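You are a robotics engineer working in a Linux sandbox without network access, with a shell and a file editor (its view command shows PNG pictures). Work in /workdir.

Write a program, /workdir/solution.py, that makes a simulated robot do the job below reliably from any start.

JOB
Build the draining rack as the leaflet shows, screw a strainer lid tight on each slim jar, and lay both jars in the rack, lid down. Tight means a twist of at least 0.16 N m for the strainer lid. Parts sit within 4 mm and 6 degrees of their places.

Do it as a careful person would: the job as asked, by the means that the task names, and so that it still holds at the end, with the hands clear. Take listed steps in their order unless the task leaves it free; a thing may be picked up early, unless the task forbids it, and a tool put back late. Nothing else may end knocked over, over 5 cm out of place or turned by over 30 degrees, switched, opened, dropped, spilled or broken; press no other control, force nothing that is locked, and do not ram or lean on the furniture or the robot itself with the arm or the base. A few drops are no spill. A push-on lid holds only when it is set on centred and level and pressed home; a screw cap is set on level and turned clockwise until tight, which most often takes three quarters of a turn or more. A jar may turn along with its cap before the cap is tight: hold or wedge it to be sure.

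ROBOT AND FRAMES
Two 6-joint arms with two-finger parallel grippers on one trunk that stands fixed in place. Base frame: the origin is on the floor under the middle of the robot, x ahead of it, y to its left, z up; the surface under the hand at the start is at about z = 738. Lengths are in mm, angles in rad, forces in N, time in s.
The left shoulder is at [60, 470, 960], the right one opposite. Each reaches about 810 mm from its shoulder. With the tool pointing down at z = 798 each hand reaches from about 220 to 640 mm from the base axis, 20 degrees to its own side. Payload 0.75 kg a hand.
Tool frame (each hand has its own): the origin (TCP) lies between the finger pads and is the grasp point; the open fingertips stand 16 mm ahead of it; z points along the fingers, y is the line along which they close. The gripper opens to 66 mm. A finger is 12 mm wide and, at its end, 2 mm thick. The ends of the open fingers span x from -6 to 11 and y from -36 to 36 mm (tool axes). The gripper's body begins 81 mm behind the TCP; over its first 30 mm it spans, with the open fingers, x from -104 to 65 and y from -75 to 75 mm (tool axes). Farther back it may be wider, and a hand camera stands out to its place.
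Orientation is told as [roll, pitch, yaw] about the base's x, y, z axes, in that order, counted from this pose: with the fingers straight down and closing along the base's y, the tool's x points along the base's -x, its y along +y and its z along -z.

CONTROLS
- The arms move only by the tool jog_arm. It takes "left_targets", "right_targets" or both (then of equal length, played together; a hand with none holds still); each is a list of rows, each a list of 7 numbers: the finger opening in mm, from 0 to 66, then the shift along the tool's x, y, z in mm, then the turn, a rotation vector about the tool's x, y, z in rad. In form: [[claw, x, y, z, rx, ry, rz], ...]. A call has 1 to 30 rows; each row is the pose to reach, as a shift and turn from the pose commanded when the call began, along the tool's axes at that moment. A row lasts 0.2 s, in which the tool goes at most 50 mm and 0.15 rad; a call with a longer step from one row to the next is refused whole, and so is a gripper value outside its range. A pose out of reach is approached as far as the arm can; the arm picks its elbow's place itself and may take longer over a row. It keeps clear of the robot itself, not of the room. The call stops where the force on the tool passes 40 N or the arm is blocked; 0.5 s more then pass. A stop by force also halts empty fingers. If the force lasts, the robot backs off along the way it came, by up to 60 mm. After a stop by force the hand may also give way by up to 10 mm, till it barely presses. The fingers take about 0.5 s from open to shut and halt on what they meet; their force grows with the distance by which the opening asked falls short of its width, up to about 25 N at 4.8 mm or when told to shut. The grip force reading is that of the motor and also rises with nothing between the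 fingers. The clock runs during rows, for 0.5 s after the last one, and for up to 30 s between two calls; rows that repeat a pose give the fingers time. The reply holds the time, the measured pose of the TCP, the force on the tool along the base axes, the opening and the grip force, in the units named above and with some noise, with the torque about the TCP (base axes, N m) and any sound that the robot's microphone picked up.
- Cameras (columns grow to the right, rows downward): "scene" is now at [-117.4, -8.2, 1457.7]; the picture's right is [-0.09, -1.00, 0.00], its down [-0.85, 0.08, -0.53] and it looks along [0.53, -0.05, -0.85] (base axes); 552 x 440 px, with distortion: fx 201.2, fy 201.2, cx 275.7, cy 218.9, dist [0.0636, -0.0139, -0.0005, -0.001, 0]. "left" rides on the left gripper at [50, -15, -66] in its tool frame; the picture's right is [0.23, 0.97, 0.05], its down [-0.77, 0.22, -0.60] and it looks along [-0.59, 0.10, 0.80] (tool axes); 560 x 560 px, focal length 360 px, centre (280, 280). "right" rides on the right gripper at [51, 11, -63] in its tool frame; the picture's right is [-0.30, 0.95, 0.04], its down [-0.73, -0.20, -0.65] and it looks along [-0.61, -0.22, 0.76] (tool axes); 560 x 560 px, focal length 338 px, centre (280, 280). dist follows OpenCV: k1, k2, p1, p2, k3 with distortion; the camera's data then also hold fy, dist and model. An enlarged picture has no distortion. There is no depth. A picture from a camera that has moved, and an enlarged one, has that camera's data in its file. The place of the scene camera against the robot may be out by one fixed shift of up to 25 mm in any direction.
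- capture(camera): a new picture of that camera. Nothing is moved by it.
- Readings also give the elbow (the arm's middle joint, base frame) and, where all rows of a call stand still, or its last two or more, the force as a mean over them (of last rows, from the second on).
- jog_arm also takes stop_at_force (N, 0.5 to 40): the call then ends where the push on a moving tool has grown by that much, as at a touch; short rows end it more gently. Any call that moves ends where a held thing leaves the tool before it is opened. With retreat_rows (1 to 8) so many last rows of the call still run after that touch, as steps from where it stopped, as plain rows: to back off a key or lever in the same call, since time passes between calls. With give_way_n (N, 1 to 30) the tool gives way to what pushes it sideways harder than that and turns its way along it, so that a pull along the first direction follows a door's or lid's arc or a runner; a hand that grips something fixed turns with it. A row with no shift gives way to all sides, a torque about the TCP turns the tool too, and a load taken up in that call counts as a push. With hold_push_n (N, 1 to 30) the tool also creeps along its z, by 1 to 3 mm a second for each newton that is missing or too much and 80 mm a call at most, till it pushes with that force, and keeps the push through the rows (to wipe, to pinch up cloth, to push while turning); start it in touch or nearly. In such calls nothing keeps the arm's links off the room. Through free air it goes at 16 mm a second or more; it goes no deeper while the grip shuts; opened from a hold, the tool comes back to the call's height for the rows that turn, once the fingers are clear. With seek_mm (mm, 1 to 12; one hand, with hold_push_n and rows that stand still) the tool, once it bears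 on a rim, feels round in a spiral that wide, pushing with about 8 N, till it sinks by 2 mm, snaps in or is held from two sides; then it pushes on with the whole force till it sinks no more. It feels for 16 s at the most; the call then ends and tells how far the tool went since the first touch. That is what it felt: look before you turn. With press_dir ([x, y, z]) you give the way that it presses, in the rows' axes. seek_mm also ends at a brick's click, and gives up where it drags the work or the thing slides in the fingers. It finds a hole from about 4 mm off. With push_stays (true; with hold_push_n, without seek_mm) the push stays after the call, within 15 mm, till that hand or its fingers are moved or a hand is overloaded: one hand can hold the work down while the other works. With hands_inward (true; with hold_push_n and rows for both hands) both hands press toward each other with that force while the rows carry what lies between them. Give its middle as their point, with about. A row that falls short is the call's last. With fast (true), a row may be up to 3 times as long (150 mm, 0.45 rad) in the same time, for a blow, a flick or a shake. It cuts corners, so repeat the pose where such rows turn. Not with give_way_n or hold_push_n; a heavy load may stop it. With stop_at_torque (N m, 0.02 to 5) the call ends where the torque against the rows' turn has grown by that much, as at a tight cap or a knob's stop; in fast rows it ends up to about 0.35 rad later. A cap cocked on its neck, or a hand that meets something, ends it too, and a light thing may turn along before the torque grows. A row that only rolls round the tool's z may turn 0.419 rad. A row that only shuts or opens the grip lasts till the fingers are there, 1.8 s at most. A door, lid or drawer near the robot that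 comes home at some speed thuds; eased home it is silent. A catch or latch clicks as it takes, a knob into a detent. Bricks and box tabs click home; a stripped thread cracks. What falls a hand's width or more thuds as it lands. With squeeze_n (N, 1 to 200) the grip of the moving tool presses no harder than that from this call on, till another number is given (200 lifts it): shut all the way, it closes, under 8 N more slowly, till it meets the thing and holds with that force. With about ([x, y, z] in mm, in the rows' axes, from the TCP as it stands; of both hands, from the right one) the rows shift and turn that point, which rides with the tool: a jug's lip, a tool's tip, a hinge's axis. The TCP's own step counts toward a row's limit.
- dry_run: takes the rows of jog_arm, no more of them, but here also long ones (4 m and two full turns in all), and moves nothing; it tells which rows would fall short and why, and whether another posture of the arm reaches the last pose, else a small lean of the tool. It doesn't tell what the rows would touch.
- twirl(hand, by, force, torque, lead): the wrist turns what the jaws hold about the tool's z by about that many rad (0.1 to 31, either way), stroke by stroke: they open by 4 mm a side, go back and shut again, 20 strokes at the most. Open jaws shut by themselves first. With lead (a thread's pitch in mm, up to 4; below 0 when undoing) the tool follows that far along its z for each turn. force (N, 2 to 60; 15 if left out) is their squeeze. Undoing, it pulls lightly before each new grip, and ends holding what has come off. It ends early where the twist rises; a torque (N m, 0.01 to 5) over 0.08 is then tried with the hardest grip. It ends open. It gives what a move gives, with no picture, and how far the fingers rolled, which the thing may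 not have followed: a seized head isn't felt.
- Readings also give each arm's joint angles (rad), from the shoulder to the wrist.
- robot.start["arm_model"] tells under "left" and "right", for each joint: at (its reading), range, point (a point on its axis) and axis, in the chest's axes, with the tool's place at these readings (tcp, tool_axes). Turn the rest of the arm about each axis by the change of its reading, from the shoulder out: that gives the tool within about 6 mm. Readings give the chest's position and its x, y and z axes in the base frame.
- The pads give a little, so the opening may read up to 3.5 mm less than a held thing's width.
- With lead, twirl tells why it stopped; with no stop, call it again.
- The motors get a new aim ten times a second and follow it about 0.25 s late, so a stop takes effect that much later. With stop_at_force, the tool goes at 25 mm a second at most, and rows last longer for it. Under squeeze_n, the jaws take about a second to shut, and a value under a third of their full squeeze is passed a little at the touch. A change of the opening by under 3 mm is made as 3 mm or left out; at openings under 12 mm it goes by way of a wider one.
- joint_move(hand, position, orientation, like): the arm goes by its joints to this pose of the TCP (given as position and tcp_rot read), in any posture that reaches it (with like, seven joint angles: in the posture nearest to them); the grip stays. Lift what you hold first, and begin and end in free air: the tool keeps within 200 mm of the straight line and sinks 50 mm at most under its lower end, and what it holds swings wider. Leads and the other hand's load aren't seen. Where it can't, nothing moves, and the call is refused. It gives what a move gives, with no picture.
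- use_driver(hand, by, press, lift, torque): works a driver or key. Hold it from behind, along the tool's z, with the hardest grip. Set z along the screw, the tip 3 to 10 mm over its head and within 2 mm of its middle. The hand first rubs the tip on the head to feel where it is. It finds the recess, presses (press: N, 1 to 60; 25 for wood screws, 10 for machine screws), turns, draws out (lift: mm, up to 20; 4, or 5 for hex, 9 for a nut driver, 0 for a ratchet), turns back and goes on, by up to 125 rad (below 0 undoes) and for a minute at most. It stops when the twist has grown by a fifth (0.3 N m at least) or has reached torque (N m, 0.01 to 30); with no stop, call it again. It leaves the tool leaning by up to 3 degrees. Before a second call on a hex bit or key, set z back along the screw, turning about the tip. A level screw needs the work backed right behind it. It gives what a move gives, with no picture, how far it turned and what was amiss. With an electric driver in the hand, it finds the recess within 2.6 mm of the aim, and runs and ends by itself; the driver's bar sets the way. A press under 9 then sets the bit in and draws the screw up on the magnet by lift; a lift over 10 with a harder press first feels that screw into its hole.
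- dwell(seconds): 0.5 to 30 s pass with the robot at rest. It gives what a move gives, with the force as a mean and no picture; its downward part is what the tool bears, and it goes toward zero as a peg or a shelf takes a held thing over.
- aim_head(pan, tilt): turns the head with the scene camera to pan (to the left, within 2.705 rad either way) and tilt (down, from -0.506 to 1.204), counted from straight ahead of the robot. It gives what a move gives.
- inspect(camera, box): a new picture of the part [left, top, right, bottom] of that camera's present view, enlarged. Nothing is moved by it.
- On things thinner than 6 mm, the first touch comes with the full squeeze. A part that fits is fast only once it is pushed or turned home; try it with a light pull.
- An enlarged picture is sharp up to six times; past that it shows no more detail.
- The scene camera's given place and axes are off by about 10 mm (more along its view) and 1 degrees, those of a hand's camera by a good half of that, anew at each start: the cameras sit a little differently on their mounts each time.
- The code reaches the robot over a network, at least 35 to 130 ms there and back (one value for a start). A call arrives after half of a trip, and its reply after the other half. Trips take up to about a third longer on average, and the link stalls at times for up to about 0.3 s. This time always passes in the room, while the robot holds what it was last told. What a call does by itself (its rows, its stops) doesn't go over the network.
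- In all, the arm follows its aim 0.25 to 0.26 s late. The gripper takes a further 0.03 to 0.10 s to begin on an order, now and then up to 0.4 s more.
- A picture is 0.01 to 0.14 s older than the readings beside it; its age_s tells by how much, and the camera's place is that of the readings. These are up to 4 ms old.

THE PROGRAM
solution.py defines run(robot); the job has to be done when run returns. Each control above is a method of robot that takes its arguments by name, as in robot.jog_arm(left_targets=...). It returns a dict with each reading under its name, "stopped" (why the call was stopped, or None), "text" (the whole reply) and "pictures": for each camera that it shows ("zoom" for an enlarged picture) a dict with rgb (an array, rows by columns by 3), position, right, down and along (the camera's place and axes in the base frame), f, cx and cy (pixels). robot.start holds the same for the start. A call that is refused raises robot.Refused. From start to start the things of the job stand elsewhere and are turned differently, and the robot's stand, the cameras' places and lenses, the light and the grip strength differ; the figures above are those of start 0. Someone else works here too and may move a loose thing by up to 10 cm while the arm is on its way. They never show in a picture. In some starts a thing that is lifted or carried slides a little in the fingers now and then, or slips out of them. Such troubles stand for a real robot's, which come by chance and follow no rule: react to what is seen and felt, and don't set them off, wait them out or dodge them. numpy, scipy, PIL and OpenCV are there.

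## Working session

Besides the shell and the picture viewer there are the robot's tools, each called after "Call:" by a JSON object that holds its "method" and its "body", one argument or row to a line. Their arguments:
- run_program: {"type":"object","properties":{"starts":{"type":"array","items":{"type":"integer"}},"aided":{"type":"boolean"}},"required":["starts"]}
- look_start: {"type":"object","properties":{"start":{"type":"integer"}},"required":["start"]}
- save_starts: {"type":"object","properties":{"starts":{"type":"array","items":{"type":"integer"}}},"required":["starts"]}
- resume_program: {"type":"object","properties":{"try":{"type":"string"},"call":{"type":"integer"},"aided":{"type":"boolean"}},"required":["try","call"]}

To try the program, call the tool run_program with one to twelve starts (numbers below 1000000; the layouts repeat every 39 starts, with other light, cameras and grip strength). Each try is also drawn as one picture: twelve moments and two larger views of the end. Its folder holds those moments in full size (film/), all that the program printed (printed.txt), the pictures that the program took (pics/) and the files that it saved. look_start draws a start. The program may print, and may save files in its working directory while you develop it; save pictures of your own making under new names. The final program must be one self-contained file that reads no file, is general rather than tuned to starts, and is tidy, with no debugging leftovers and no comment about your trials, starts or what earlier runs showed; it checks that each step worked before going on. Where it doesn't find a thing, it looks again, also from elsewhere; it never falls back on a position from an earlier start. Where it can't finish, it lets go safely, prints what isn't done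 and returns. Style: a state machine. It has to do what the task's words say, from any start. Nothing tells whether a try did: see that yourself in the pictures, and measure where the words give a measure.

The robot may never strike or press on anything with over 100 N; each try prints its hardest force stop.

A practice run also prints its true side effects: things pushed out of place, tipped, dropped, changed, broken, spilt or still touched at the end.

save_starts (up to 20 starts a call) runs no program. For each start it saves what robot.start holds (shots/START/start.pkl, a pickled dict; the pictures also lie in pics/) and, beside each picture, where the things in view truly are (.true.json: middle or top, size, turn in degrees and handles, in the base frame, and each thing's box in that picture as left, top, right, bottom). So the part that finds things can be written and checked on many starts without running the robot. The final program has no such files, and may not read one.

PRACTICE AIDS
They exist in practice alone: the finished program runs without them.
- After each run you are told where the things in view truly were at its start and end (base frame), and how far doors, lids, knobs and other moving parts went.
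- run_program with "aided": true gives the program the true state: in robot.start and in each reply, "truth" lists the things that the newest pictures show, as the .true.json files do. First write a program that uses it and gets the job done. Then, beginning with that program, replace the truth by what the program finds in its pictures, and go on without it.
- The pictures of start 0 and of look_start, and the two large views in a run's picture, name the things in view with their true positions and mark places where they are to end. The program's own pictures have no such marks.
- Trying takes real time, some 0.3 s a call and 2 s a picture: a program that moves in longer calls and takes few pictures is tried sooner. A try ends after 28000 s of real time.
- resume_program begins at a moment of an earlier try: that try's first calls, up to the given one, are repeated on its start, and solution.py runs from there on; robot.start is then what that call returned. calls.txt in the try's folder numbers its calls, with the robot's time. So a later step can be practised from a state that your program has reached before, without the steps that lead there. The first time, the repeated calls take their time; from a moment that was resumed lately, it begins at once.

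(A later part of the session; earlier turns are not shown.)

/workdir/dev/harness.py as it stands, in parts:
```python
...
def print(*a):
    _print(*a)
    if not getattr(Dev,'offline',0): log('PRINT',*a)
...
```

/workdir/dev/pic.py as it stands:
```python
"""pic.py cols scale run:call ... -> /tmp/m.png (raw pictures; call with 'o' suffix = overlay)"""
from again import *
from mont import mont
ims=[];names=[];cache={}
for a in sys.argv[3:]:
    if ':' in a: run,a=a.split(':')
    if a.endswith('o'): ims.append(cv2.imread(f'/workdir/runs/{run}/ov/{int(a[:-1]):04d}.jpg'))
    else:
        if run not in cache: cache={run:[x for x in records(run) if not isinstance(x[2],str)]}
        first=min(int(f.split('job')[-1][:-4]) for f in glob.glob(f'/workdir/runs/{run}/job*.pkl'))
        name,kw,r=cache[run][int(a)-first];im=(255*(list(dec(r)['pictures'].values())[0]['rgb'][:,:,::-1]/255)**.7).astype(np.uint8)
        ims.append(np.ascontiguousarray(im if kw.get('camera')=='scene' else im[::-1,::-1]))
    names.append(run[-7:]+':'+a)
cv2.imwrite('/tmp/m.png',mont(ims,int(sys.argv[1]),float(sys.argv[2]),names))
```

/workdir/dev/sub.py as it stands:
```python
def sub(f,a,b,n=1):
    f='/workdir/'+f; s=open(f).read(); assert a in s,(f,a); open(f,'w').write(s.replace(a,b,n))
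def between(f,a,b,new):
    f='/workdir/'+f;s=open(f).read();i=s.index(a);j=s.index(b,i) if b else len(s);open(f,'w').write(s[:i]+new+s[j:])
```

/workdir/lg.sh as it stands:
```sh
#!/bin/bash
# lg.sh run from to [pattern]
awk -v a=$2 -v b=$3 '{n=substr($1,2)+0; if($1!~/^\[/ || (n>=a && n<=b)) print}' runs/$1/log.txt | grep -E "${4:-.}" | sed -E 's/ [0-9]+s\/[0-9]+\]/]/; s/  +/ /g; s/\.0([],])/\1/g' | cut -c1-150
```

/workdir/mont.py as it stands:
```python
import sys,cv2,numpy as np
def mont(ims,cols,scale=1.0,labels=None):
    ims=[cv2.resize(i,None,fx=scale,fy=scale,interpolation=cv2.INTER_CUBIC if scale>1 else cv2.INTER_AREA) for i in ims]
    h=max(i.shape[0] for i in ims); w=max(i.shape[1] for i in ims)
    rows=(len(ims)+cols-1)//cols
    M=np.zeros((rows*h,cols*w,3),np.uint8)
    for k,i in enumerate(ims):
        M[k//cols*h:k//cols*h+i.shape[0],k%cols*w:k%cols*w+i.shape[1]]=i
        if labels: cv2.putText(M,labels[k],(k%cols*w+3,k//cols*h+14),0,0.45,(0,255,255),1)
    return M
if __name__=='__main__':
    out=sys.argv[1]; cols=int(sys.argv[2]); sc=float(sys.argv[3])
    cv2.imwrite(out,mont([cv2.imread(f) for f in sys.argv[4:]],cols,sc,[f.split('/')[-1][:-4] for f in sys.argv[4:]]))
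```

View /tmp/m.png

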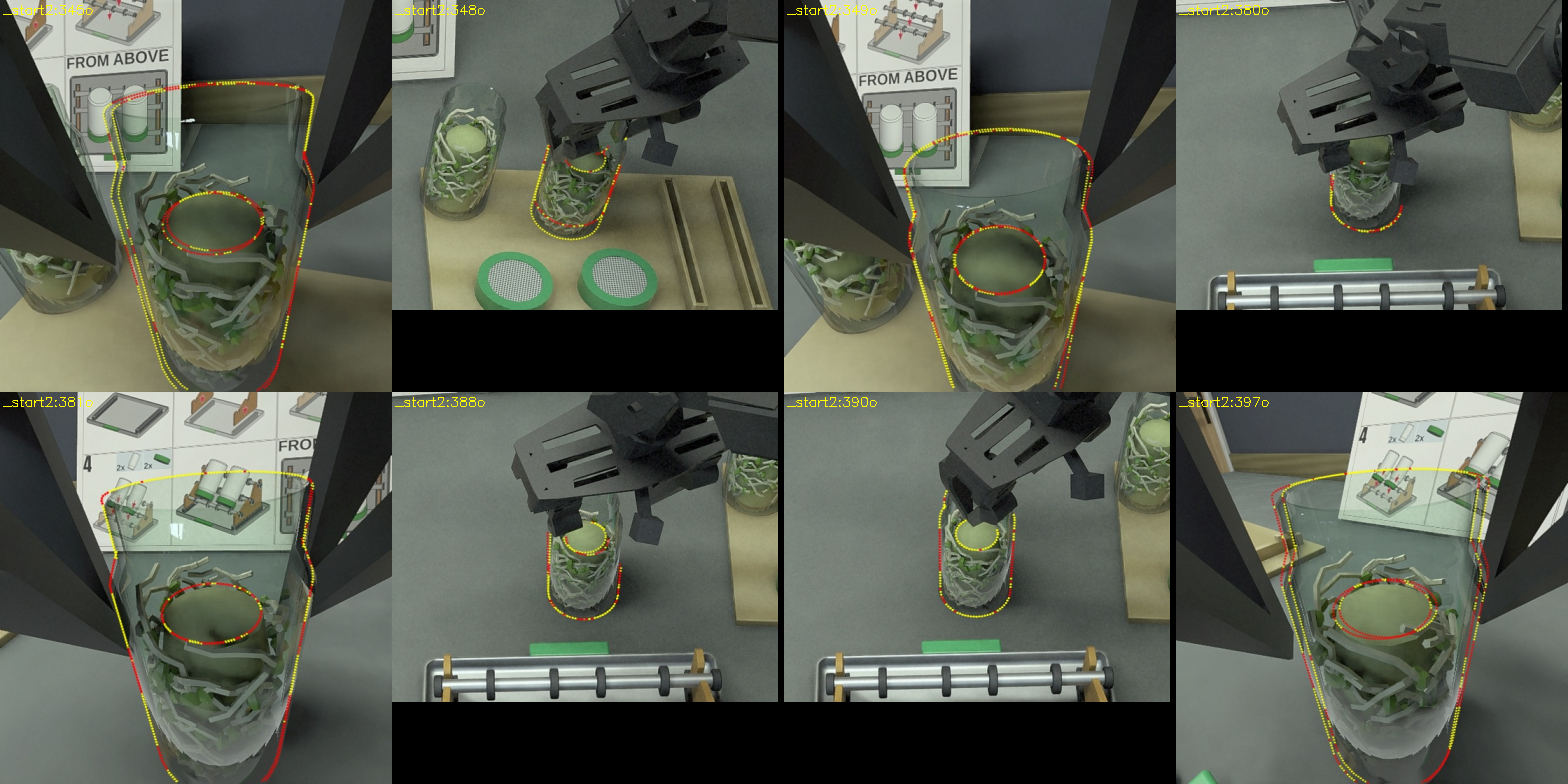

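```bash
cd /workdir && ./lg.sh 020_start3 544 632 'STATE|PRINT|MOVED|carried|SLID|SHIFTED|REFUTED|LOST|TEXT|match.* jar|LID' | cut -c1-130;  ./lg.sh 020_start3 625 632 'match'; ./py dev/pic.py 4 0.7 020_start3:594o 595o 597o 620o 624o 627o 629o 630o && echo ok
```

```text
[545] STATE put_jar_aside
[548] carried lid [459, -68, 846] -> [315, -228, 854] -133.0 0
[548] carried jar [460, -67, 795] -> [314, -229, 804] -163.0 0
[548] match scene closed jar n=124 q=0.59 s=1.1 [-1.53 -1.02 -0.53 -0.33 0.43 -0.05]
[548] match scene closed jar n=126 q=0.59 s=0.3 [-2.4 -1.16 0.09 -0.46 0.65 -0. ]
[549] match right closed jar n=491 q=0.61 s=1.0 [-0.59 -0.21 0.31 0.01 0.19 0.03]
[549] match right closed jar n=493 q=0.67 s=0.2 [-0.88 -0. 0.73 0.19 0.29 0.02]
[552] STATE check
[553] MOVED jar [314, -229, 804] -> [323, -242, 795] -169.0 0
[553] MOVED lid [315, -228, 854] -> [323, -242, 845] -139.0 0
[555] match scene closed jar n=117 q=0.13 s=1.1 [ 0.4 -1.11 0.43 -0.1 0.66 0.05]
[556] match scene closed jar n=170 q=0.11 s=1.4 [ 0.1 -1.16 0.25 -0.12 1.01 0.01]
[556] match scene closed jar n=148 q=0.68 s=2.9 [ 7.9 -11.65 4.41 -0.38 -0.04 -0.15]
[556] SHIFTED closed jar [ 7.9 -11.7 4.4 -0.4 -0. -0.1]
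[556] match scene jar n=47 q=0.84 s=0.3 [-0.04 -0.22 -0.01 0. -0. -0. ]
[556] STATE take_jar
[559] match scene jar n=123 q=0.73 s=0.2 [ 0.05 -0.13 0.14 -0.01 -0.01 -0. ]
[559] match scene jar n=121 q=0.73 s=0.2 [ 0.67 -0.33 -0.46 -0.03 -0.09 -0. ]
[560] match right jar n=399 q=0.72 s=0.8 [-0.84 0.13 -0.22 0.1 0.18 -0.16]
[560] match right jar n=399 q=0.73 s=0.5 [-0.97 0.13 -0.07 0.13 0.21 -0.04]
[562] match scene jar n=109 q=0.74 s=0.2 [ 0.03 -0.02 0. -0.01 -0.01 -0. ]
[562] match scene jar n=109 q=0.73 s=0.2 [ 0.14 -0.11 0.03 -0.08 -0.09 -0. ]
[563] match right jar n=403 q=0.70 s=0.7 [-0.49 -0.11 -0.33 -0.01 0.09 -0.03]
[563] match right jar n=401 q=0.72 s=0.4 [-0.64 -0.27 -0.25 -0.11 0.14 0. ]
[566] match scene jar n=54 q=0.69 s=0.2 [ 0. 0.02 0. 0.01 -0. -0. ]
[566] match scene jar n=51 q=0.67 s=0.2 [ 0. 0.1 -0.21 -0.05 0.07 -0. ]
[567] match right jar n=389 q=0.62 s=1.9 [ 1.89 0.12 0.89 0.15 -0.24 -0.12]
[567] match right jar n=392 q=0.63 s=0.7 [ 1.59 -0.09 1.04 -0.16 0.27 -0. ]
[573] carried jar [525, -228, 803] -> [525, -229, 814] 97.0 0
[573] match scene jar n=60 q=0.65 s=1.1 [ 0.31 -0.43 0.26 -0.65 -1.83 -0.83]
[573] match scene jar n=59 q=0.64 s=1.1 [ 2.28 -0.64 -0.81 -0.71 -3.89 1.1 ]
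[574] match right jar n=395 q=0.59 s=2.6 [ 0.34 0.06 -0.19 0.58 1.26 0.04]
[574] match right jar n=389 q=0.56 s=1.9 [ 2.29 6.64 0.14 4.5 -0.61 -0.01]
[574] STATE stand_jar
[576] carried jar [525, -229, 814] -> [458, -68, 806] 97.0 1
[576] match scene jar n=42 q=0.54 s=2.8 [-2.74 -2.59 -2.23 -0.59 0.34 0.54]
[576] match scene jar n=42 q=0.53 s=2.7 [ 0.23 -3.78 -4.65 -5.07 0.05 0.34]
[577] match right jar n=395 q=0.51 s=0.7 [-0. 0.08 0.1 0.07 0.23 -0.19]
[577] match right jar n=395 q=0.53 s=2.3 [ 4.41 9.38 -4.02 5.42 -3.37 -0.33]
[580] STATE check
[581] MOVED jar [458, -68, 806] -> [459, -66, 795] 97.0 0
[583] match scene closed jar n=147 q=0.83 s=0.6 [ 0.17 -0.38 -0.45 -0.01 -0.05 -0.09]
[583] match scene jar n=65 q=0.56 s=1.1 [ 0.37 1.14 0.38 -0.22 0.64 -0.15]
[583] STATE hold_jar
[586] match right jar n=360 q=0.75 s=0.8 [ 0.76 1.42 1.41 0.09 -0.02 -0.02]
[586] match right jar n=361 q=0.74 s=0.3 [ 0.76 1.38 1.49 0.11 -0.02 0. ]
[587] match left jar n=285 q=0.67 s=1.2 [ 1.78 0.72 0.41 0.28 -0.38 0.11]
[587] match left jar n=281 q=0.73 s=1.2 [ 1.8 0.8 0.65 0.67 -0.38 0.07]
[590] match right jar n=359 q=0.71 s=0.3 [ 0.01 0. -0.03 -0.02 0.01 0.04]
[590] match right jar n=360 q=0.70 s=0.1 [ 0.04 0.01 -0.07 -0.06 0.02 0.05]
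[591] match left jar n=284 q=0.75 s=0.5 [ 0.2 0.44 -0.27 0.12 0.02 -0. ]
[591] match left jar n=281 q=0.74 s=1.5 [ 2.3 -5.9 5.18 0.31 -0.06 0.02]
[593] match right jar n=359 q=0.61 s=0.2 [ 0. 0.03 -0.06 -0.01 0.01 0.03]
[593] match right jar n=359 q=0.62 s=0.2 [ 0. 0.26 -0.44 -0.1 0.07 -0. ]
[594] match left jar n=235 q=0.54 s=1.7 [-0.01 -1.39 1.27 -0.24 -0.04 0.44]
[594] match left jar n=234 q=0.73 s=1.0 [ 2.25 -4.26 4.47 -0.01 -0.06 -0.03]
[594] SHIFTED jar [ 2.2 -4.2 4.3 0. -0. -0. ]
[599] match right jar n=333 q=0.58 s=2.5 [-2.07 2.53 -2.83 0.3 0.27 0.13]
[599] match right jar n=325 q=0.63 s=1.0 [-1.93 3.53 -4.19 0.05 0.36 0.01]
[600] match scene jar n=119 q=0.70 s=3.2 [-0.35 1.54 -1.9 -0.63 0.11 -0. ]
[600] match scene jar n=118 q=0.70 s=1.4 [-0.19 1.38 -2.07 -0.77 0.1 0.09]
[600] STATE take_lid
[615] carried lid [456, -331, 757] -> [456, -331, 789] -91.0 0
[616] STATE set_lid
[616] LID [ -3.98 -262.91 38.89] [-0.39 -1.02] M -0.01 -0.07 q6 -6 56.8
[620] carried lid [456, -331, 789] -> [460, -67, 877] 69.0 0
[621] LID [ 1.14 0.7 126.6 ] [-1.28 -0.79] M -0.01 -0.09 q6 -140 56.8
[626] carried lid [460, -67, 877] -> [458, -67, 862] 69.0 1
[627] LID [ -1.31 0.83 111.81] [-0.11 -0.4 ] M -0.02 -0.07 q6 -140 56.8
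[630] carried lid [458, -67, 862] -> [458, -67, 853] 70.0 6
[630] SLID lid [ 0.9 -0. 3.6 -8.1 8.9 -0.1]
[631] LID [ -1.21 1.32 106.13] [-10.97 -4.42] M -0.01 -0.07 q6 -140 56.8
[625] match left lid n=51 q=0.77 s=0.9 [ 0.38 -0.33 -0.51 -0.14 -0.06 -0.1 ]
[626] match scene lid n=50 q=0.80 s=1.3 [ 0.02 0.06 -0.06 -0.56 0.02 -0.14]
[627] match right lid n=403 q=0.54 s=0.7 [-0.08 0.02 0.11 0.32 0.11 0.05]
[627] match right lid n=407 q=0.61 s=0.4 [ 0.12 0.16 0.87 1.3 -1.05 0.05]
[629] match left lid n=70 q=0.65 s=0.4 [ 0.18 -0.13 -0.07 -0.04 0.1 0.03]
[629] match left lid n=68 q=0.81 s=1.0 [ 0.15 -1.03 -0.91 -2.54 1.74 0.37]
[630] match scene lid n=49 q=0.57 s=1.5 [-0.12 0.19 0.12 -0.35 0.4 0.09]
[630] match scene lid n=50 q=0.85 s=2.5 [ 0.96 -0.06 3.59 -8.16 8.9 -0.13]
[631] match right lid n=387 q=0.47 s=3.7 [-1.33 -0.02 -3.46 3.54 -2.32 -0.09]
[631] match right lid n=390 q=0.51 s=1.6 [-0.85 0.35 -3.16 5.31 -3.95 0.02][ WARN:0@1.019] global loadsave.cpp:275 findDecoder imread_('/workdir/runs/020_start3/ov/0595.jpg'): can't open/read file: check file path/integrity
[ WARN:0@1.019] global loadsave.cpp:275 findDecoder imread_('/workdir/runs/020_start3/ov/0597.jpg'): can't open/read file: check file path/integrity
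[ WARN:0@1.021] global loadsave.cpp:275 findDecoder imread_('/workdir/runs/020_start3/ov/0624.jpg'): can't open/read file: check file path/integrity
Traceback (most recent call last):
  File "/workdir/dev/pic.py", line 14, in <module>
    cv2.imwrite('/tmp/m.png',mont(ims,int(sys.argv[1]),float(sys.argv[2]),names))
                             ~~~~^^^^^^^^^^^^^^^^^^^^^^^^^^^^^^^^^^^^^^^^^^^^^^^
  File "/workdir/mont.py", line 3, in mont
    ims=[cv2.resize(i,None,fx=scale,fy=scale,interpolation=cv2.INTER_CUBIC if scale>1 else cv2.INTER_AREA) for i in ims]
         ~~~~~~~~~~^^^^^^^^^^^^^^^^^^^^^^^^^^^^^^^^^^^^^^^^^^^^^^^^^^^^^^^^^^^^^^^^^^^^^^^^^^^^^^^^^^^^^^^
cv2.error: OpenCV(4.12.0) /io/opencv/modules/imgproc/src/resize.cpp:4208: error: (-215:Assertion failed) !ssize.empty() in function 'resize'
```

```bash
cd /workdir && ./py - <<'EOF'
from sub import sub
sub('dev/pic.py',"    if a.endswith('o'): ims","    if a.endswith('o') and not os.path.exists(f'/workdir/runs/{run}/ov/{int(a[:-1]):04d}.jpg'): print('no',a);continue\n    if a.endswith('o'): ims")
EOF
./py dev/pic.py 4 0.7 020_start3:548o 556o 594o 599o 625o 627o 629o 631o && echo ok
```

```text
ok
```

View /tmp/m.png

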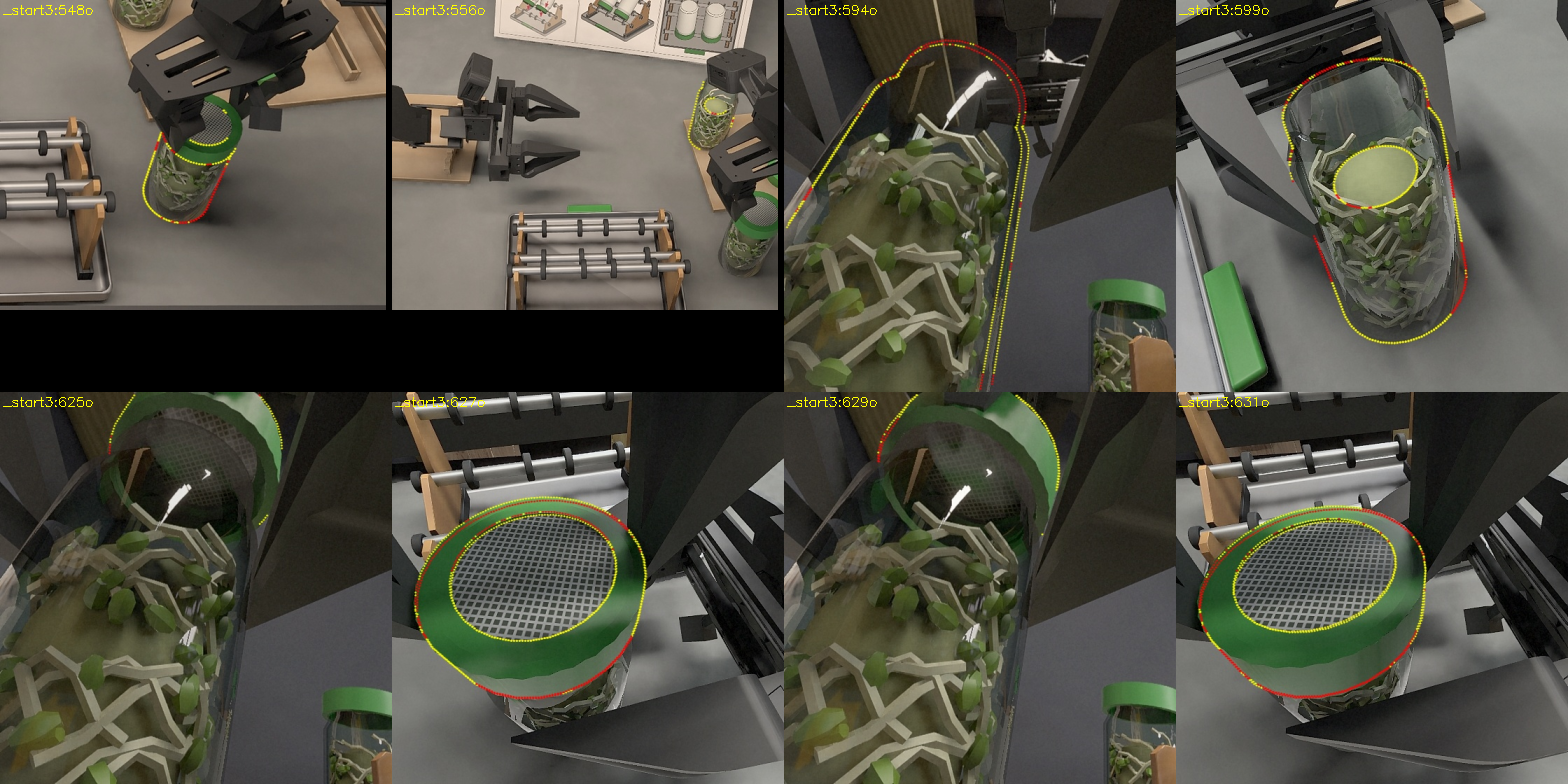

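```bash
cd /workdir && ./lg.sh 020_start3 632 830 'STATE|PRINT|MOVED|SLID|SHIFTED|REFUTED|LOST|TEXT|LID' | cut -c1-130 | head -70; ./py dev/pic.py 4 0.7 020_start3:655o 670o 677o 679o && echo ok
```

```text
[637] LID [ -6.38 -8.07 109.83] [-0.31 1.03] M 0.0 -0.01 q6 -142 56.5
[641] LID [ -5.86 -7.9 109.06] [-0.64 -0.61] M 0.05 0.08 q6 -143 56.5
[647] LID [ -4.67 -1.45 124.3 ] [-1.58 -1.35] M 0.01 -0.03 q6 -142 56.5
[650] SLID lid [ 0.2 -0.7 3.5 -7.8 9.7 0. ]
[651] LID [ -4.66 -1.22 103.92] [-11.99 -4.85] M 0.0 0.08 q6 -143 56.5
[655] SLID lid [ -4. -3.8 2.3 -16.4 31.7 0.4]
[657] LID [-31.18 -32.76 99.54] [-31.81 -5.01] M -0.05 0.0 q6 -145 55.8
[660] TEXT right hand out of reach, approached as far as the arm can: row 19 (row 19: joint 2, 5, 6 at its end (1 is at the should
[661] TEXT right hand out of reach, approached as far as the arm can: row 6 (row 6: joint 6 at its end (1 is at the shoulder); sho
[662] TEXT right hand out of reach, approached as far as the arm can: row 5 (row 5: joint 6 at its end (1 is at the shoulder); sho
[663] TEXT right hand out of reach, approached as far as the arm can: row 7 (row 7: joint 6 at its end (1 is at the shoulder); sho
[664] TEXT right hand out of reach, approached as far as the arm can: row 7 (row 7: joint 6 at its end (1 is at the shoulder); sho
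[665] TEXT right hand out of reach, approached as far as the arm can: row 4 (row 4: joint 6 at its end (1 is at the shoulder); sho
[666] TEXT right hand out of reach, approached as far as the arm can: row 6 (row 6: joint 6 at its end (1 is at the shoulder); sho
[667] TEXT right hand out of reach, approached as far as the arm can: row 7 (row 7: joint 6 at its end (1 is at the shoulder); sho
[671] PRINT set_lid: the lid does not go onto the neck
[671] STATE recover
[676] STATE check
[677] MOVED side [303, -140, 799] -> [303, -135, 799] 94.0 1
[677] MOVED rail [255, -52, 840] -> [250, -50, 840] 4.0 90
[677] MOVED rail [290, -51, 805] -> [285, -47, 805] 4.0 90
[677] MOVED base [308, -50, 751] -> [303, -45, 751] 94.0 0
[677] MOVED rail [343, -50, 788] -> [338, -40, 788] 4.0 90
[677] MOVED side [300, 39, 799] -> [290, 44, 799] 94.0 0
[680] SHIFTED base [5.1 5.1 0.1 0. 0.1 2.9]
[680] STATE hold_jar
[681] TEXT right hand out of reach, approached as far as the arm can: row 8 (row 8: joint 6 at its end (1 is at the shoulder); sho
[691] SHIFTED jar [ 13.3 -11.1 -1.4 -0.1 -0. -0. ]
[697] SHIFTED jar [ 5.1 -7.4 1.8 -1.1 -0.3 0.1]
[698] MOVED jar [460, -67, 796] -> [482, -82, 796] 111.0 1
[698] STATE set_lid
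[698] LID [-83.44 60.79 88.67] [-13.88 22.01] M 0.08 0.15 q6 -176 55.5
[699] TEXT right hand out of reach, approached as far as the arm can: row 1 (row 1: joint 6 at its end (1 is at the shoulder); sho
[700] TEXT right hand out of reach, approached as far as the arm can: row 1 (row 1: joint 6 at its end (1 is at the shoulder); sho
[703] SLID lid [ 0.7 0.1 1.6 4.4 -7.4 -0. ]
[703] LID [-84.42 61.22 89.53] [-15.9 13.03] M -0.05 -0.33 q6 -174 55.5
[710] TEXT right hand out of reach, approached as far as the arm can: row 5 (row 5: joint 6 at its end (1 is at the shoulder); sho
[720] SLID lid [-0.8 -0.5 -0.7 -3. 6.1 0.1]
[720] LID [-16.52 75.16 128.03] [4.45 8.99] M 0.25 -0.4 q6 96 55.5
[726] SLID lid [ 0.7 0.7 0.8 4.3 -2. 0.1]
[726] LID [-12.7 54.9 111.18] [-4.31 8.05] M 0.05 -0.16 q6 106 55.2
[738] SLID lid [-0.7 -0.7 0.9 -3.1 5.8 0.1]
[738] LID [ -1.61 57.78 116.04] [5.81 9.64] M 0.09 -0.14 q6 97 55.2
[744] LID [-13.21 52.63 109.23] [-0.57 11.53] M 0.15 -0.17 q6 109 55.2
[756] LID [ -0.8 56.23 115.56] [ 0.32 10.78] M 0.03 -0.07 q6 108 55.2
[763] LID [-17.37 52.52 110.31] [-1.13 10.25] M 0.22 -0.37 q6 114 55.2
[775] LID [ 1.1 55.61 115.09] [-0.97 10.17] M 0.13 -0.05 q6 111 55.2
[782] PRINT set_lid: the lid does not go onto the neck
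[782] STATE recover
[787] STATE check
[788] MOVED jar [477, -84, 796] -> [471, -88, 795] 110.0 0
[790] STATE put_down
[791] TEXT right hand out of reach, approached as far as the arm can: row 1 (row 1: the arm can't take that pose from this posture
[795] TEXT right hand out of reach, approached as far as the arm can: row 3 (row 3: the arm would meet the other arm; short by 24.
[795] TEXT stops so far: 1
[795] PRINT put_down: stopped in row 4 (left hand): the arm was blocked; the commanded pose is now the measured one
[795] STATE recover
[796] TEXT stops so far: 1
[797] TEXT stops so far: 1
[798] TEXT stops so far: 1
[799] TEXT stops so far: 1
[800] TEXT stops so far: 1
[800] STATE check
[803] STATE put_down
[804] TEXT stops so far: 1
[805] TEXT right hand out of reach, approached as far as the arm can: row 5 (row 5: joint 6 at its end (1 is at the shoulder); sho
[805] TEXT stops so far: 1
[806] TEXT stops so far: 1
[809] TEXT right hand out of reach, approached as far as the arm can: row 18 (row 18: joint 2 at its end (1 is at the shoulder); s
[809] TEXT stops so far: 2, the hardest at 40 N
no 677o
ok
```

View /workdir/runs/020_start3/film.png

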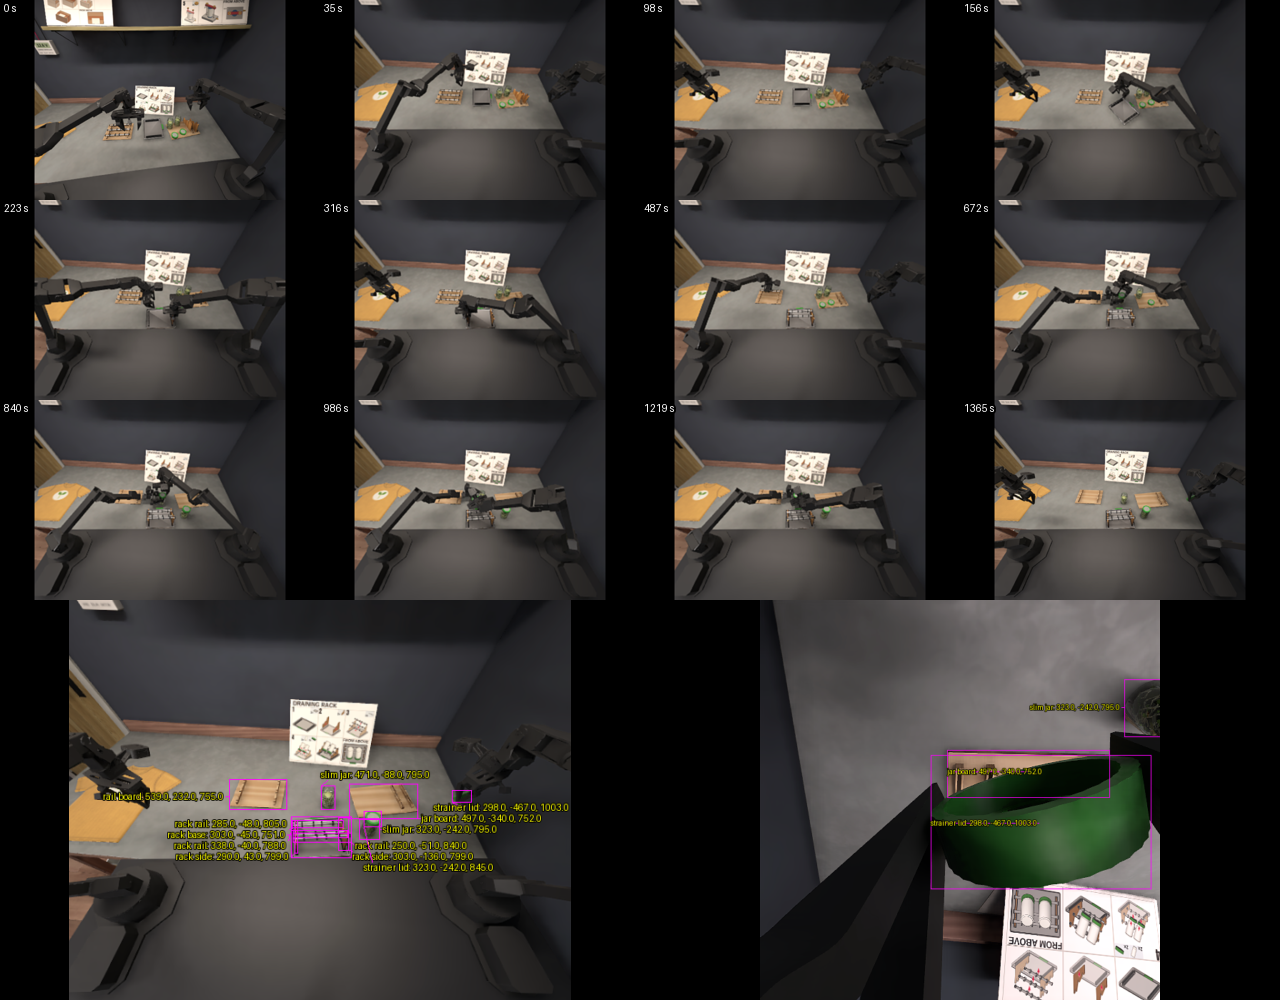

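```bash
cd /workdir && ./lg.sh 020_start4 150 244 'STATE|PRINT|MOVED|SLID|SHIFTED|REFUTED|LOST|FOOT' | cut -c1-130 ; ./lg.sh 020_start4 216 244 'match.*side'; ./lg.sh 020_start4 245 400 'MOVED'; ./py dev/pic.py 4 0.7 020_start4:218o 222o 223o 242o && echo ok
```

```text
[164] STATE check
[167] STATE take_side
[183] STATE slot_side
[193] FOOT_OFFSETS [-0.09 -7.59 17.24 0.59 -6.63 32.85] lean -0.8
[197] FOOT_OFFSETS [ 0.2 -8.38 3.94 0.71 -7.37 19.93] lean -0.8
[201] FOOT_OFFSETS [ 0.57 -0.54 2.95 0.4 0.37 18.17] lean -1.1
[205] FOOT_OFFSETS [ 0.12 -0. 0.45 0.41 0.26 8.67] lean -0.8
[209] FOOT_OFFSETS [0.03 0.64 0.08 0.23 0.65 0.41] lean -0.8
[216] STATE check
[219] STATE take_side
[222] REFUTED side scene
[223] SHIFTED side [11.1 6.3 -5.6 0. -1.9 -0.7]
[223] LOST side [ 484.41 -382.36 751.66]
[223] PRINT take_side: the side is not where it was
[223] STATE recover
[225] STATE check
[228] STATE search
[233] REFUTED side scene
[240] STATE take_side
[242] REFUTED side scene
[243] SHIFTED side [-0.7 2.6 -3.1 0.1 1.7 0. ]
[243] LOST side [ 483.65 -381.05 749.59]
[243] PRINT take_side: the side is not where it was
[243] STATE recover
[216] match right side n=131 q=0.79 s=2.1 [-0.14 0.21 -0.35 -0.02 0.21 -0.13]
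[219] match scene side n=20 q=0.09 s=1.3 [-0.7 0.37 -0. 0. -0.44 0.29]
[219] match scene side n=43 q=0.62 s=1.0 [ 0.21 0.1 -0.14 0.01 -0.44 -0.37]
[222] match scene side n=124 q=0.15 s=1.6 [-1.13 -0.45 0.83 -0.06 -0.03 -0.02]
[222] match scene side n=154 q=0.38 s=2.5 [ 0.86 -7.69 4.99 -0.85 6.84 -0.23]
[223] match right side n=240 q=0.00 s=0.4 [ 0.58 -0.42 0.12 -0.06 -0.07 -0.09]
[223] match right side n=444 q=0.65 s=2.9 [11.99 7.07 -5.84 0.16 -1.97 -0.68]
[228] match scene side n=55 q=0.87 s=0.7 [-0.28 0.16 -0.13 0.05 -0.08 -0.21]
[233] match scene side n=115 q=0.06 s=0.9 [ 0.87 -2.27 -2.33 0.04 -0.1 0.1 ]
[233] match scene side n=165 q=0.35 s=4.4 [ -8.51 -13.22 12.94 -1.17 8.48 0.67]
[235] match right side n=0 q=0.00 s=0.0 [0. 0. 0. 0. 0. 0.]
[237] match right side n=0 q=0.00 s=0.0 [0. 0. 0. 0. 0. 0.]
[239] match right side n=0 q=0.00 s=0.0 [0. 0. 0. 0. 0. 0.]
[240] match right side n=276 q=0.22 s=2.4 [-1.27 -0.66 -3.14 0.13 0.21 0.69]
[240] match right side n=493 q=0.67 s=0.7 [ 1.77 -1.61 1.18 -0. -2.61 -0.16]
[242] match scene side n=171 q=0.03 s=1.6 [-0.22 6.23 8.23 0.33 -0.05 -0.15]
[242] match scene side n=124 q=0.11 s=1.8 [-3.47 3.62 -6.15 -0.24 -4.13 2.49]
[243] match right side n=227 q=0.39 s=1.9 [-0.53 0.71 -3.26 0.51 0.76 0.1 ]
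[243] match right side n=359 q=0.61 s=0.9 [-0.84 2.93 -3.23 0.15 1.77 0.04]
no 218o
ok
```

View /tmp/m.png

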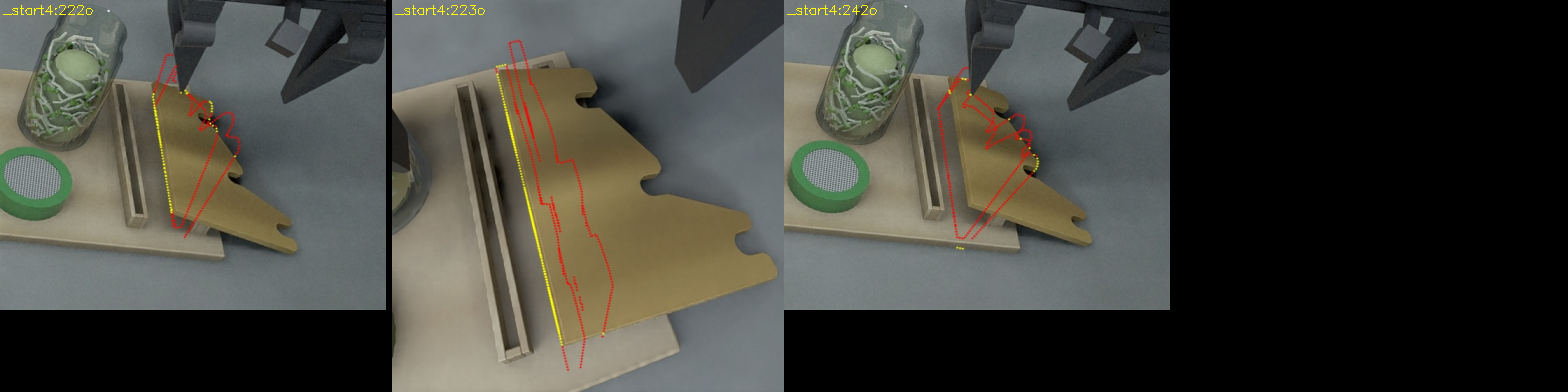

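```bash
cd /workdir && ./lg.sh 020_start4 164 183 'match.*side'; ./py dev/pic.py 4 0.7 020_start4:169o 170o 171o 172o 173o 174o 175o 176o 177o 178o 182o 183o && echo ok
```

```text
[167] match scene side n=4 q=0.00 s=0.0 [0. 0. 0. 0. 0. 0.]
[167] match scene side n=0 q=0.00 s=0.0 [0. 0. 0. 0. 0. 0.]
[169] match scene side n=57 q=0.89 s=2.5 [ 0.04 -0.83 0.69 0.09 -0.3 -1.33]
[170] match right side n=266 q=0.68 s=2.3 [ 0.67 3.63 0.29 0.42 0.12 -0. ]
[170] match right side n=323 q=0.68 s=0.8 [ 0.68 2.83 1.92 -0.33 0.22 0. ]
[172] match scene side n=54 q=0.91 s=0.8 [ 0.06 0.05 0. 0.07 -0.04 -0.05]
[173] match right side n=261 q=0.59 s=0.7 [-0.1 0.5 -0. 0.06 0.03 0.03]
[173] match right side n=264 q=0.64 s=0.7 [-0.1 0.14 2.26 -0.37 0.17 -0.04]
[175] match scene side n=19 q=0.78 s=0.8 [ 0.04 -0.02 -0.01 -0.01 -0.06 -0. ]
[176] match right side n=134 q=0.49 s=2.3 [ 0.03 -0.78 -1.49 -0.07 -0.05 -0.31]
[176] match right side n=136 q=0.48 s=2.0 [ 0.04 -6.69 -3.95 0.96 -0.9 -0.34]
[182] match scene side n=111 q=0.86 s=1.2 [-1.62 -0.35 1.17 -0.25 0.18 0.24]
[183] match right side n=169 q=0.64 s=0.8 [ 0.22 -0.16 0.94 -0.17 0.03 0.09]
[183] match right side n=189 q=0.67 s=0.6 [ 0.04 -4.86 -2.97 -1.86 -0.31 0.2 ]
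no 171o
no 174o
no 177o
no 178o
ok
```

View /tmp/m.png

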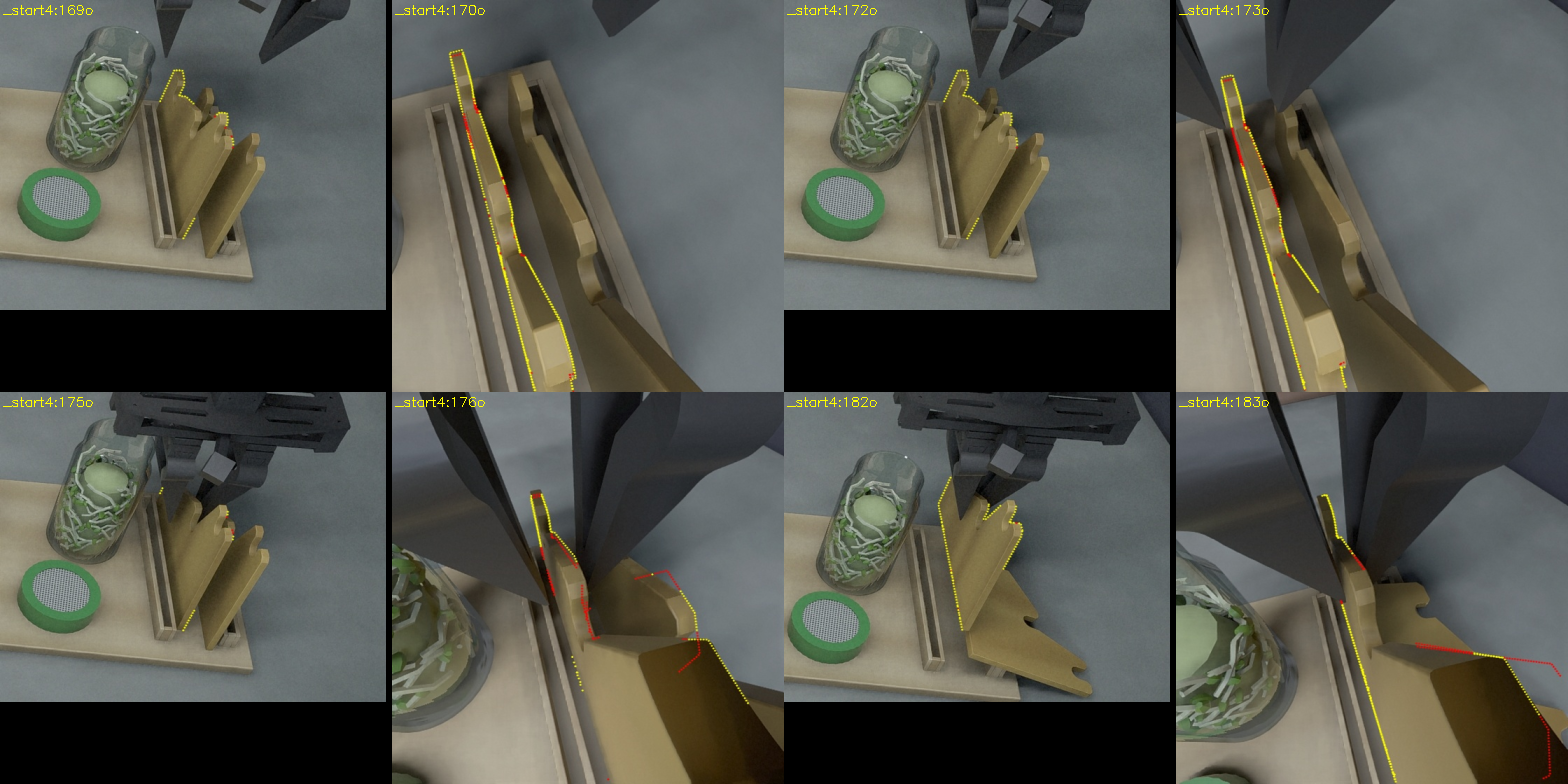

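```bash
cd /workdir && ./lg.sh 020_start5 600 760 'STATE|PRINT|MOVED|SLID|SHIFTED|REFUTED|LOST|BAY|TEXT' | cut -c1-130 | head -32; echo; ./lg.sh 020_start7 330 900 'STATE (lay|fin|take|stand)|PRINT|MOVED|SLID|SHIFTED|REFUTED|LOST|BAY|TEXT' | cut -c1-130 | head -50; echo;  ./lg.sh 020_start9 630 900 'STATE|PRINT|MOVED|SLID|SHIFTED|REFUTED|LOST|BAY|TEXT' | cut -c1-130 | head -24
```

```text
[611] STATE lay_jar
[618] SLID closed jar [-0.4 7.5 -1.6 2.7 -3. -0.3]
[620] SLID closed jar [-2.2 -4.9 -0. -2.7 1.2 0.3]
[622] BAY_OFFSETS [ -1.71 7.23 -12.33 0.56 11.35 -12.46]
[626] BAY_OFFSETS [-0.74 6.26 -5.71 0.14 6.67 -5.71]
[629] SLID closed jar [ 1.5 7.3 0.8 3.4 -1. -0.2]
[630] BAY_OFFSETS [ 3.26 5.66 -0.68 0.49 1.19 -0.85]
[630] PRINT lay_jar: the jar does not go down into its bay
[630] STATE recover
[633] STATE check
[636] STATE lay_jar
[640] SLID closed jar [-2. -5.3 1. -2.5 2.9 -0.6]
[646] BAY_OFFSETS [ 0.91 13.47 -11.94 0.74 14.08 -11.95]
[649] SLID closed jar [ 0.2 6.2 3.2 2.8 -1.1 -0. ]
[650] SLID closed jar [-0.3 0.1 -5. 0.2 0.5 -0. ]
[650] BAY_OFFSETS [-0.14 11.72 -6.42 -0.37 7.52 -6.52]
[652] SLID closed jar [-2.2 -4.6 0.3 -2.5 1.3 0. ]
[654] BAY_OFFSETS [-1.55 0.75 -1.07 0.34 4.78 -1.19]
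[654] PRINT lay_jar: the jar does not go down into its bay
[654] STATE recover
[657] STATE check
[660] STATE lay_jar
[666] SLID closed jar [ 1.9 5.8 -1.1 2. -3.8 -0.6]
[668] SLID closed jar [-2.7 -5.3 -0. -3.1 1.5 0.7]
[670] BAY_OFFSETS [ -2.45 7.76 -12.22 0.3 12.13 -12.38]
[673] SLID closed jar [ 1.7 6.1 2.8 3. -1.5 0.1]
[674] BAY_OFFSETS [ 0.62 10.73 -6.6 -0.47 6.34 -6.72]
[676] SLID closed jar [-2. -4.8 0.1 -2.9 1.2 0.1]
[678] BAY_OFFSETS [-2.15 0.94 -1.56 -0.03 4.85 -1.68]
[678] PRINT lay_jar: the jar does not go down into its bay
[678] STATE recover
[681] STATE check

[357] STATE take_jar
[372] STATE stand_jar
[375] REFUTED jar scene
[376] PRINT stand_jar: the jar is not where the hand should have it
[382] STATE stand_jar
[385] PRINT stand_jar: the jar is not where the hand should have it
[391] STATE stand_jar
[394] PRINT stand_jar: the jar is not where the hand should have it
[400] STATE stand_jar
[403] PRINT stand_jar: the jar is not where the hand should have it
[409] STATE stand_jar
[412] PRINT stand_jar: the jar is not where the hand should have it
[418] STATE stand_jar
[425] MOVED jar [461, -54, 795] -> [464, -47, 788] -4.0 0
[442] STATE take_lid
[514] MOVED jar [367, -232, 796] -> [368, -232, 788] -6.0 0
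[514] MOVED lid [367, -232, 846] -> [368, -232, 838] -57.0 0
[516] STATE take_jar
[534] STATE stand_jar
[541] MOVED jar [464, -55, 797] -> [463, -55, 788] -104.0 0
[547] REFUTED jar right
[548] REFUTED jar left
[548] LOST jar [464.88 -52.57 733.8 ]
[548] PRINT hold_jar: the jar is not where it was
[551] MOVED jar [463, -55, 788] -> [524, -73, 788] -99.0 0
[559] REFUTED jar scene
[559] STATE take_jar
[574] STATE stand_jar
[581] MOVED jar [461, -53, 796] -> [460, -54, 788] -99.0 0
[599] STATE take_lid
[680] STATE lay_jar
[691] REFUTED closed jar left
[691] BAY_OFFSETS [ 0.25 12.76 -10.1 0.79 12.97 -10.1 ]
[695] REFUTED closed jar left
[695] BAY_OFFSETS [ 1.35 1.84 -3.39 0.5 1.38 -3.4 ]
[699] REFUTED closed jar left
[699] BAY_OFFSETS [ 0.28 -2.33 0.6 0.65 -2.87 0.6 ]
[703] MOVED rail [287, -53, 797] -> [287, -50, 797] 0.0 90
[703] MOVED jar [298, -16, 836] -> [298, -14, 834] -147.0 135
[703] MOVED lid [334, -20, 801] -> [333, -15, 799] 3.0 135
[707] STATE take_closed_jar
[723] STATE lay_jar
[733] BAY_OFFSETS [ -0.7 13.69 -12.95 -1.14 13.35 -12.95]
[737] BAY_OFFSETS [ 0.07 6.06 -4.88 -0.14 5.38 -4.88]
[741] BAY_OFFSETS [ 0.36 -0.24 0.19 0.55 -0.43 0.19]
[749] STATE finish
[752] SHIFTED rail [ 2.6 1.5 5.4 0. 2.1 -0.6]
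[755] PRINT finish: not everything has stayed in place
[760] STATE take_rail
[763] MOVED side [295, -142, 792] -> [295, -144, 792] 88.0 2

[633] STATE lay_jar
[644] BAY_OFFSETS [ 1.37 11.19 -11.64 1.65 11.26 -11.64]
[648] BAY_OFFSETS [ 0.56 5.97 -4.29 1.3 5.86 -4.3 ]
[652] BAY_OFFSETS [0.27 2.74 0.13 0.54 2.95 0.13]
[656] MOVED rail [263, -44, 835] -> [263, -41, 835] 2.0 90
[656] MOVED jar [308, -3, 839] -> [306, 0, 836] 84.0 135
[656] MOVED lid [344, -2, 803] -> [341, 1, 801] 34.0 135
[656] MOVED side [306, 47, 793] -> [306, 51, 793] 92.0 4
[656] MOVED rail [299, -43, 799] -> [298, -38, 799] -178.0 90
[656] SHIFTED closed jar [ 4.1 -1.6 -0.2 -0.8 -3.1 -0.3]
[657] STATE check
[661] SHIFTED rail [ 5.4 1.6 0.8 -0. -0.1 0. ]
[662] STATE take_closed_jar
[678] SLID closed jar [ -1.2 6. -10.5 1.3 -1.4 0.6]
[679] SLID closed jar [ 2.4 -2.2 -5.1 0.2 0.3 -0.6]
[679] STATE lay_jar
[689] BAY_OFFSETS [ -1.18 12.15 -12.07 -1.23 11.7 -12.07]
[693] BAY_OFFSETS [ 0.71 5.62 -3.16 1.15 5.3 -3.16]
[696] MOVED side [306, 51, 793] -> [306, 49, 793] 92.0 2
[697] BAY_OFFSETS [-0.87 1.65 -1.39 -0.62 0.96 -1.39]
[701] MOVED lid [346, -80, 804] -> [345, -79, 800] 112.0 135
[701] MOVED jar [311, -83, 840] -> [309, -81, 836] 149.0 135
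[702] STATE check
[705] STATE finish
```

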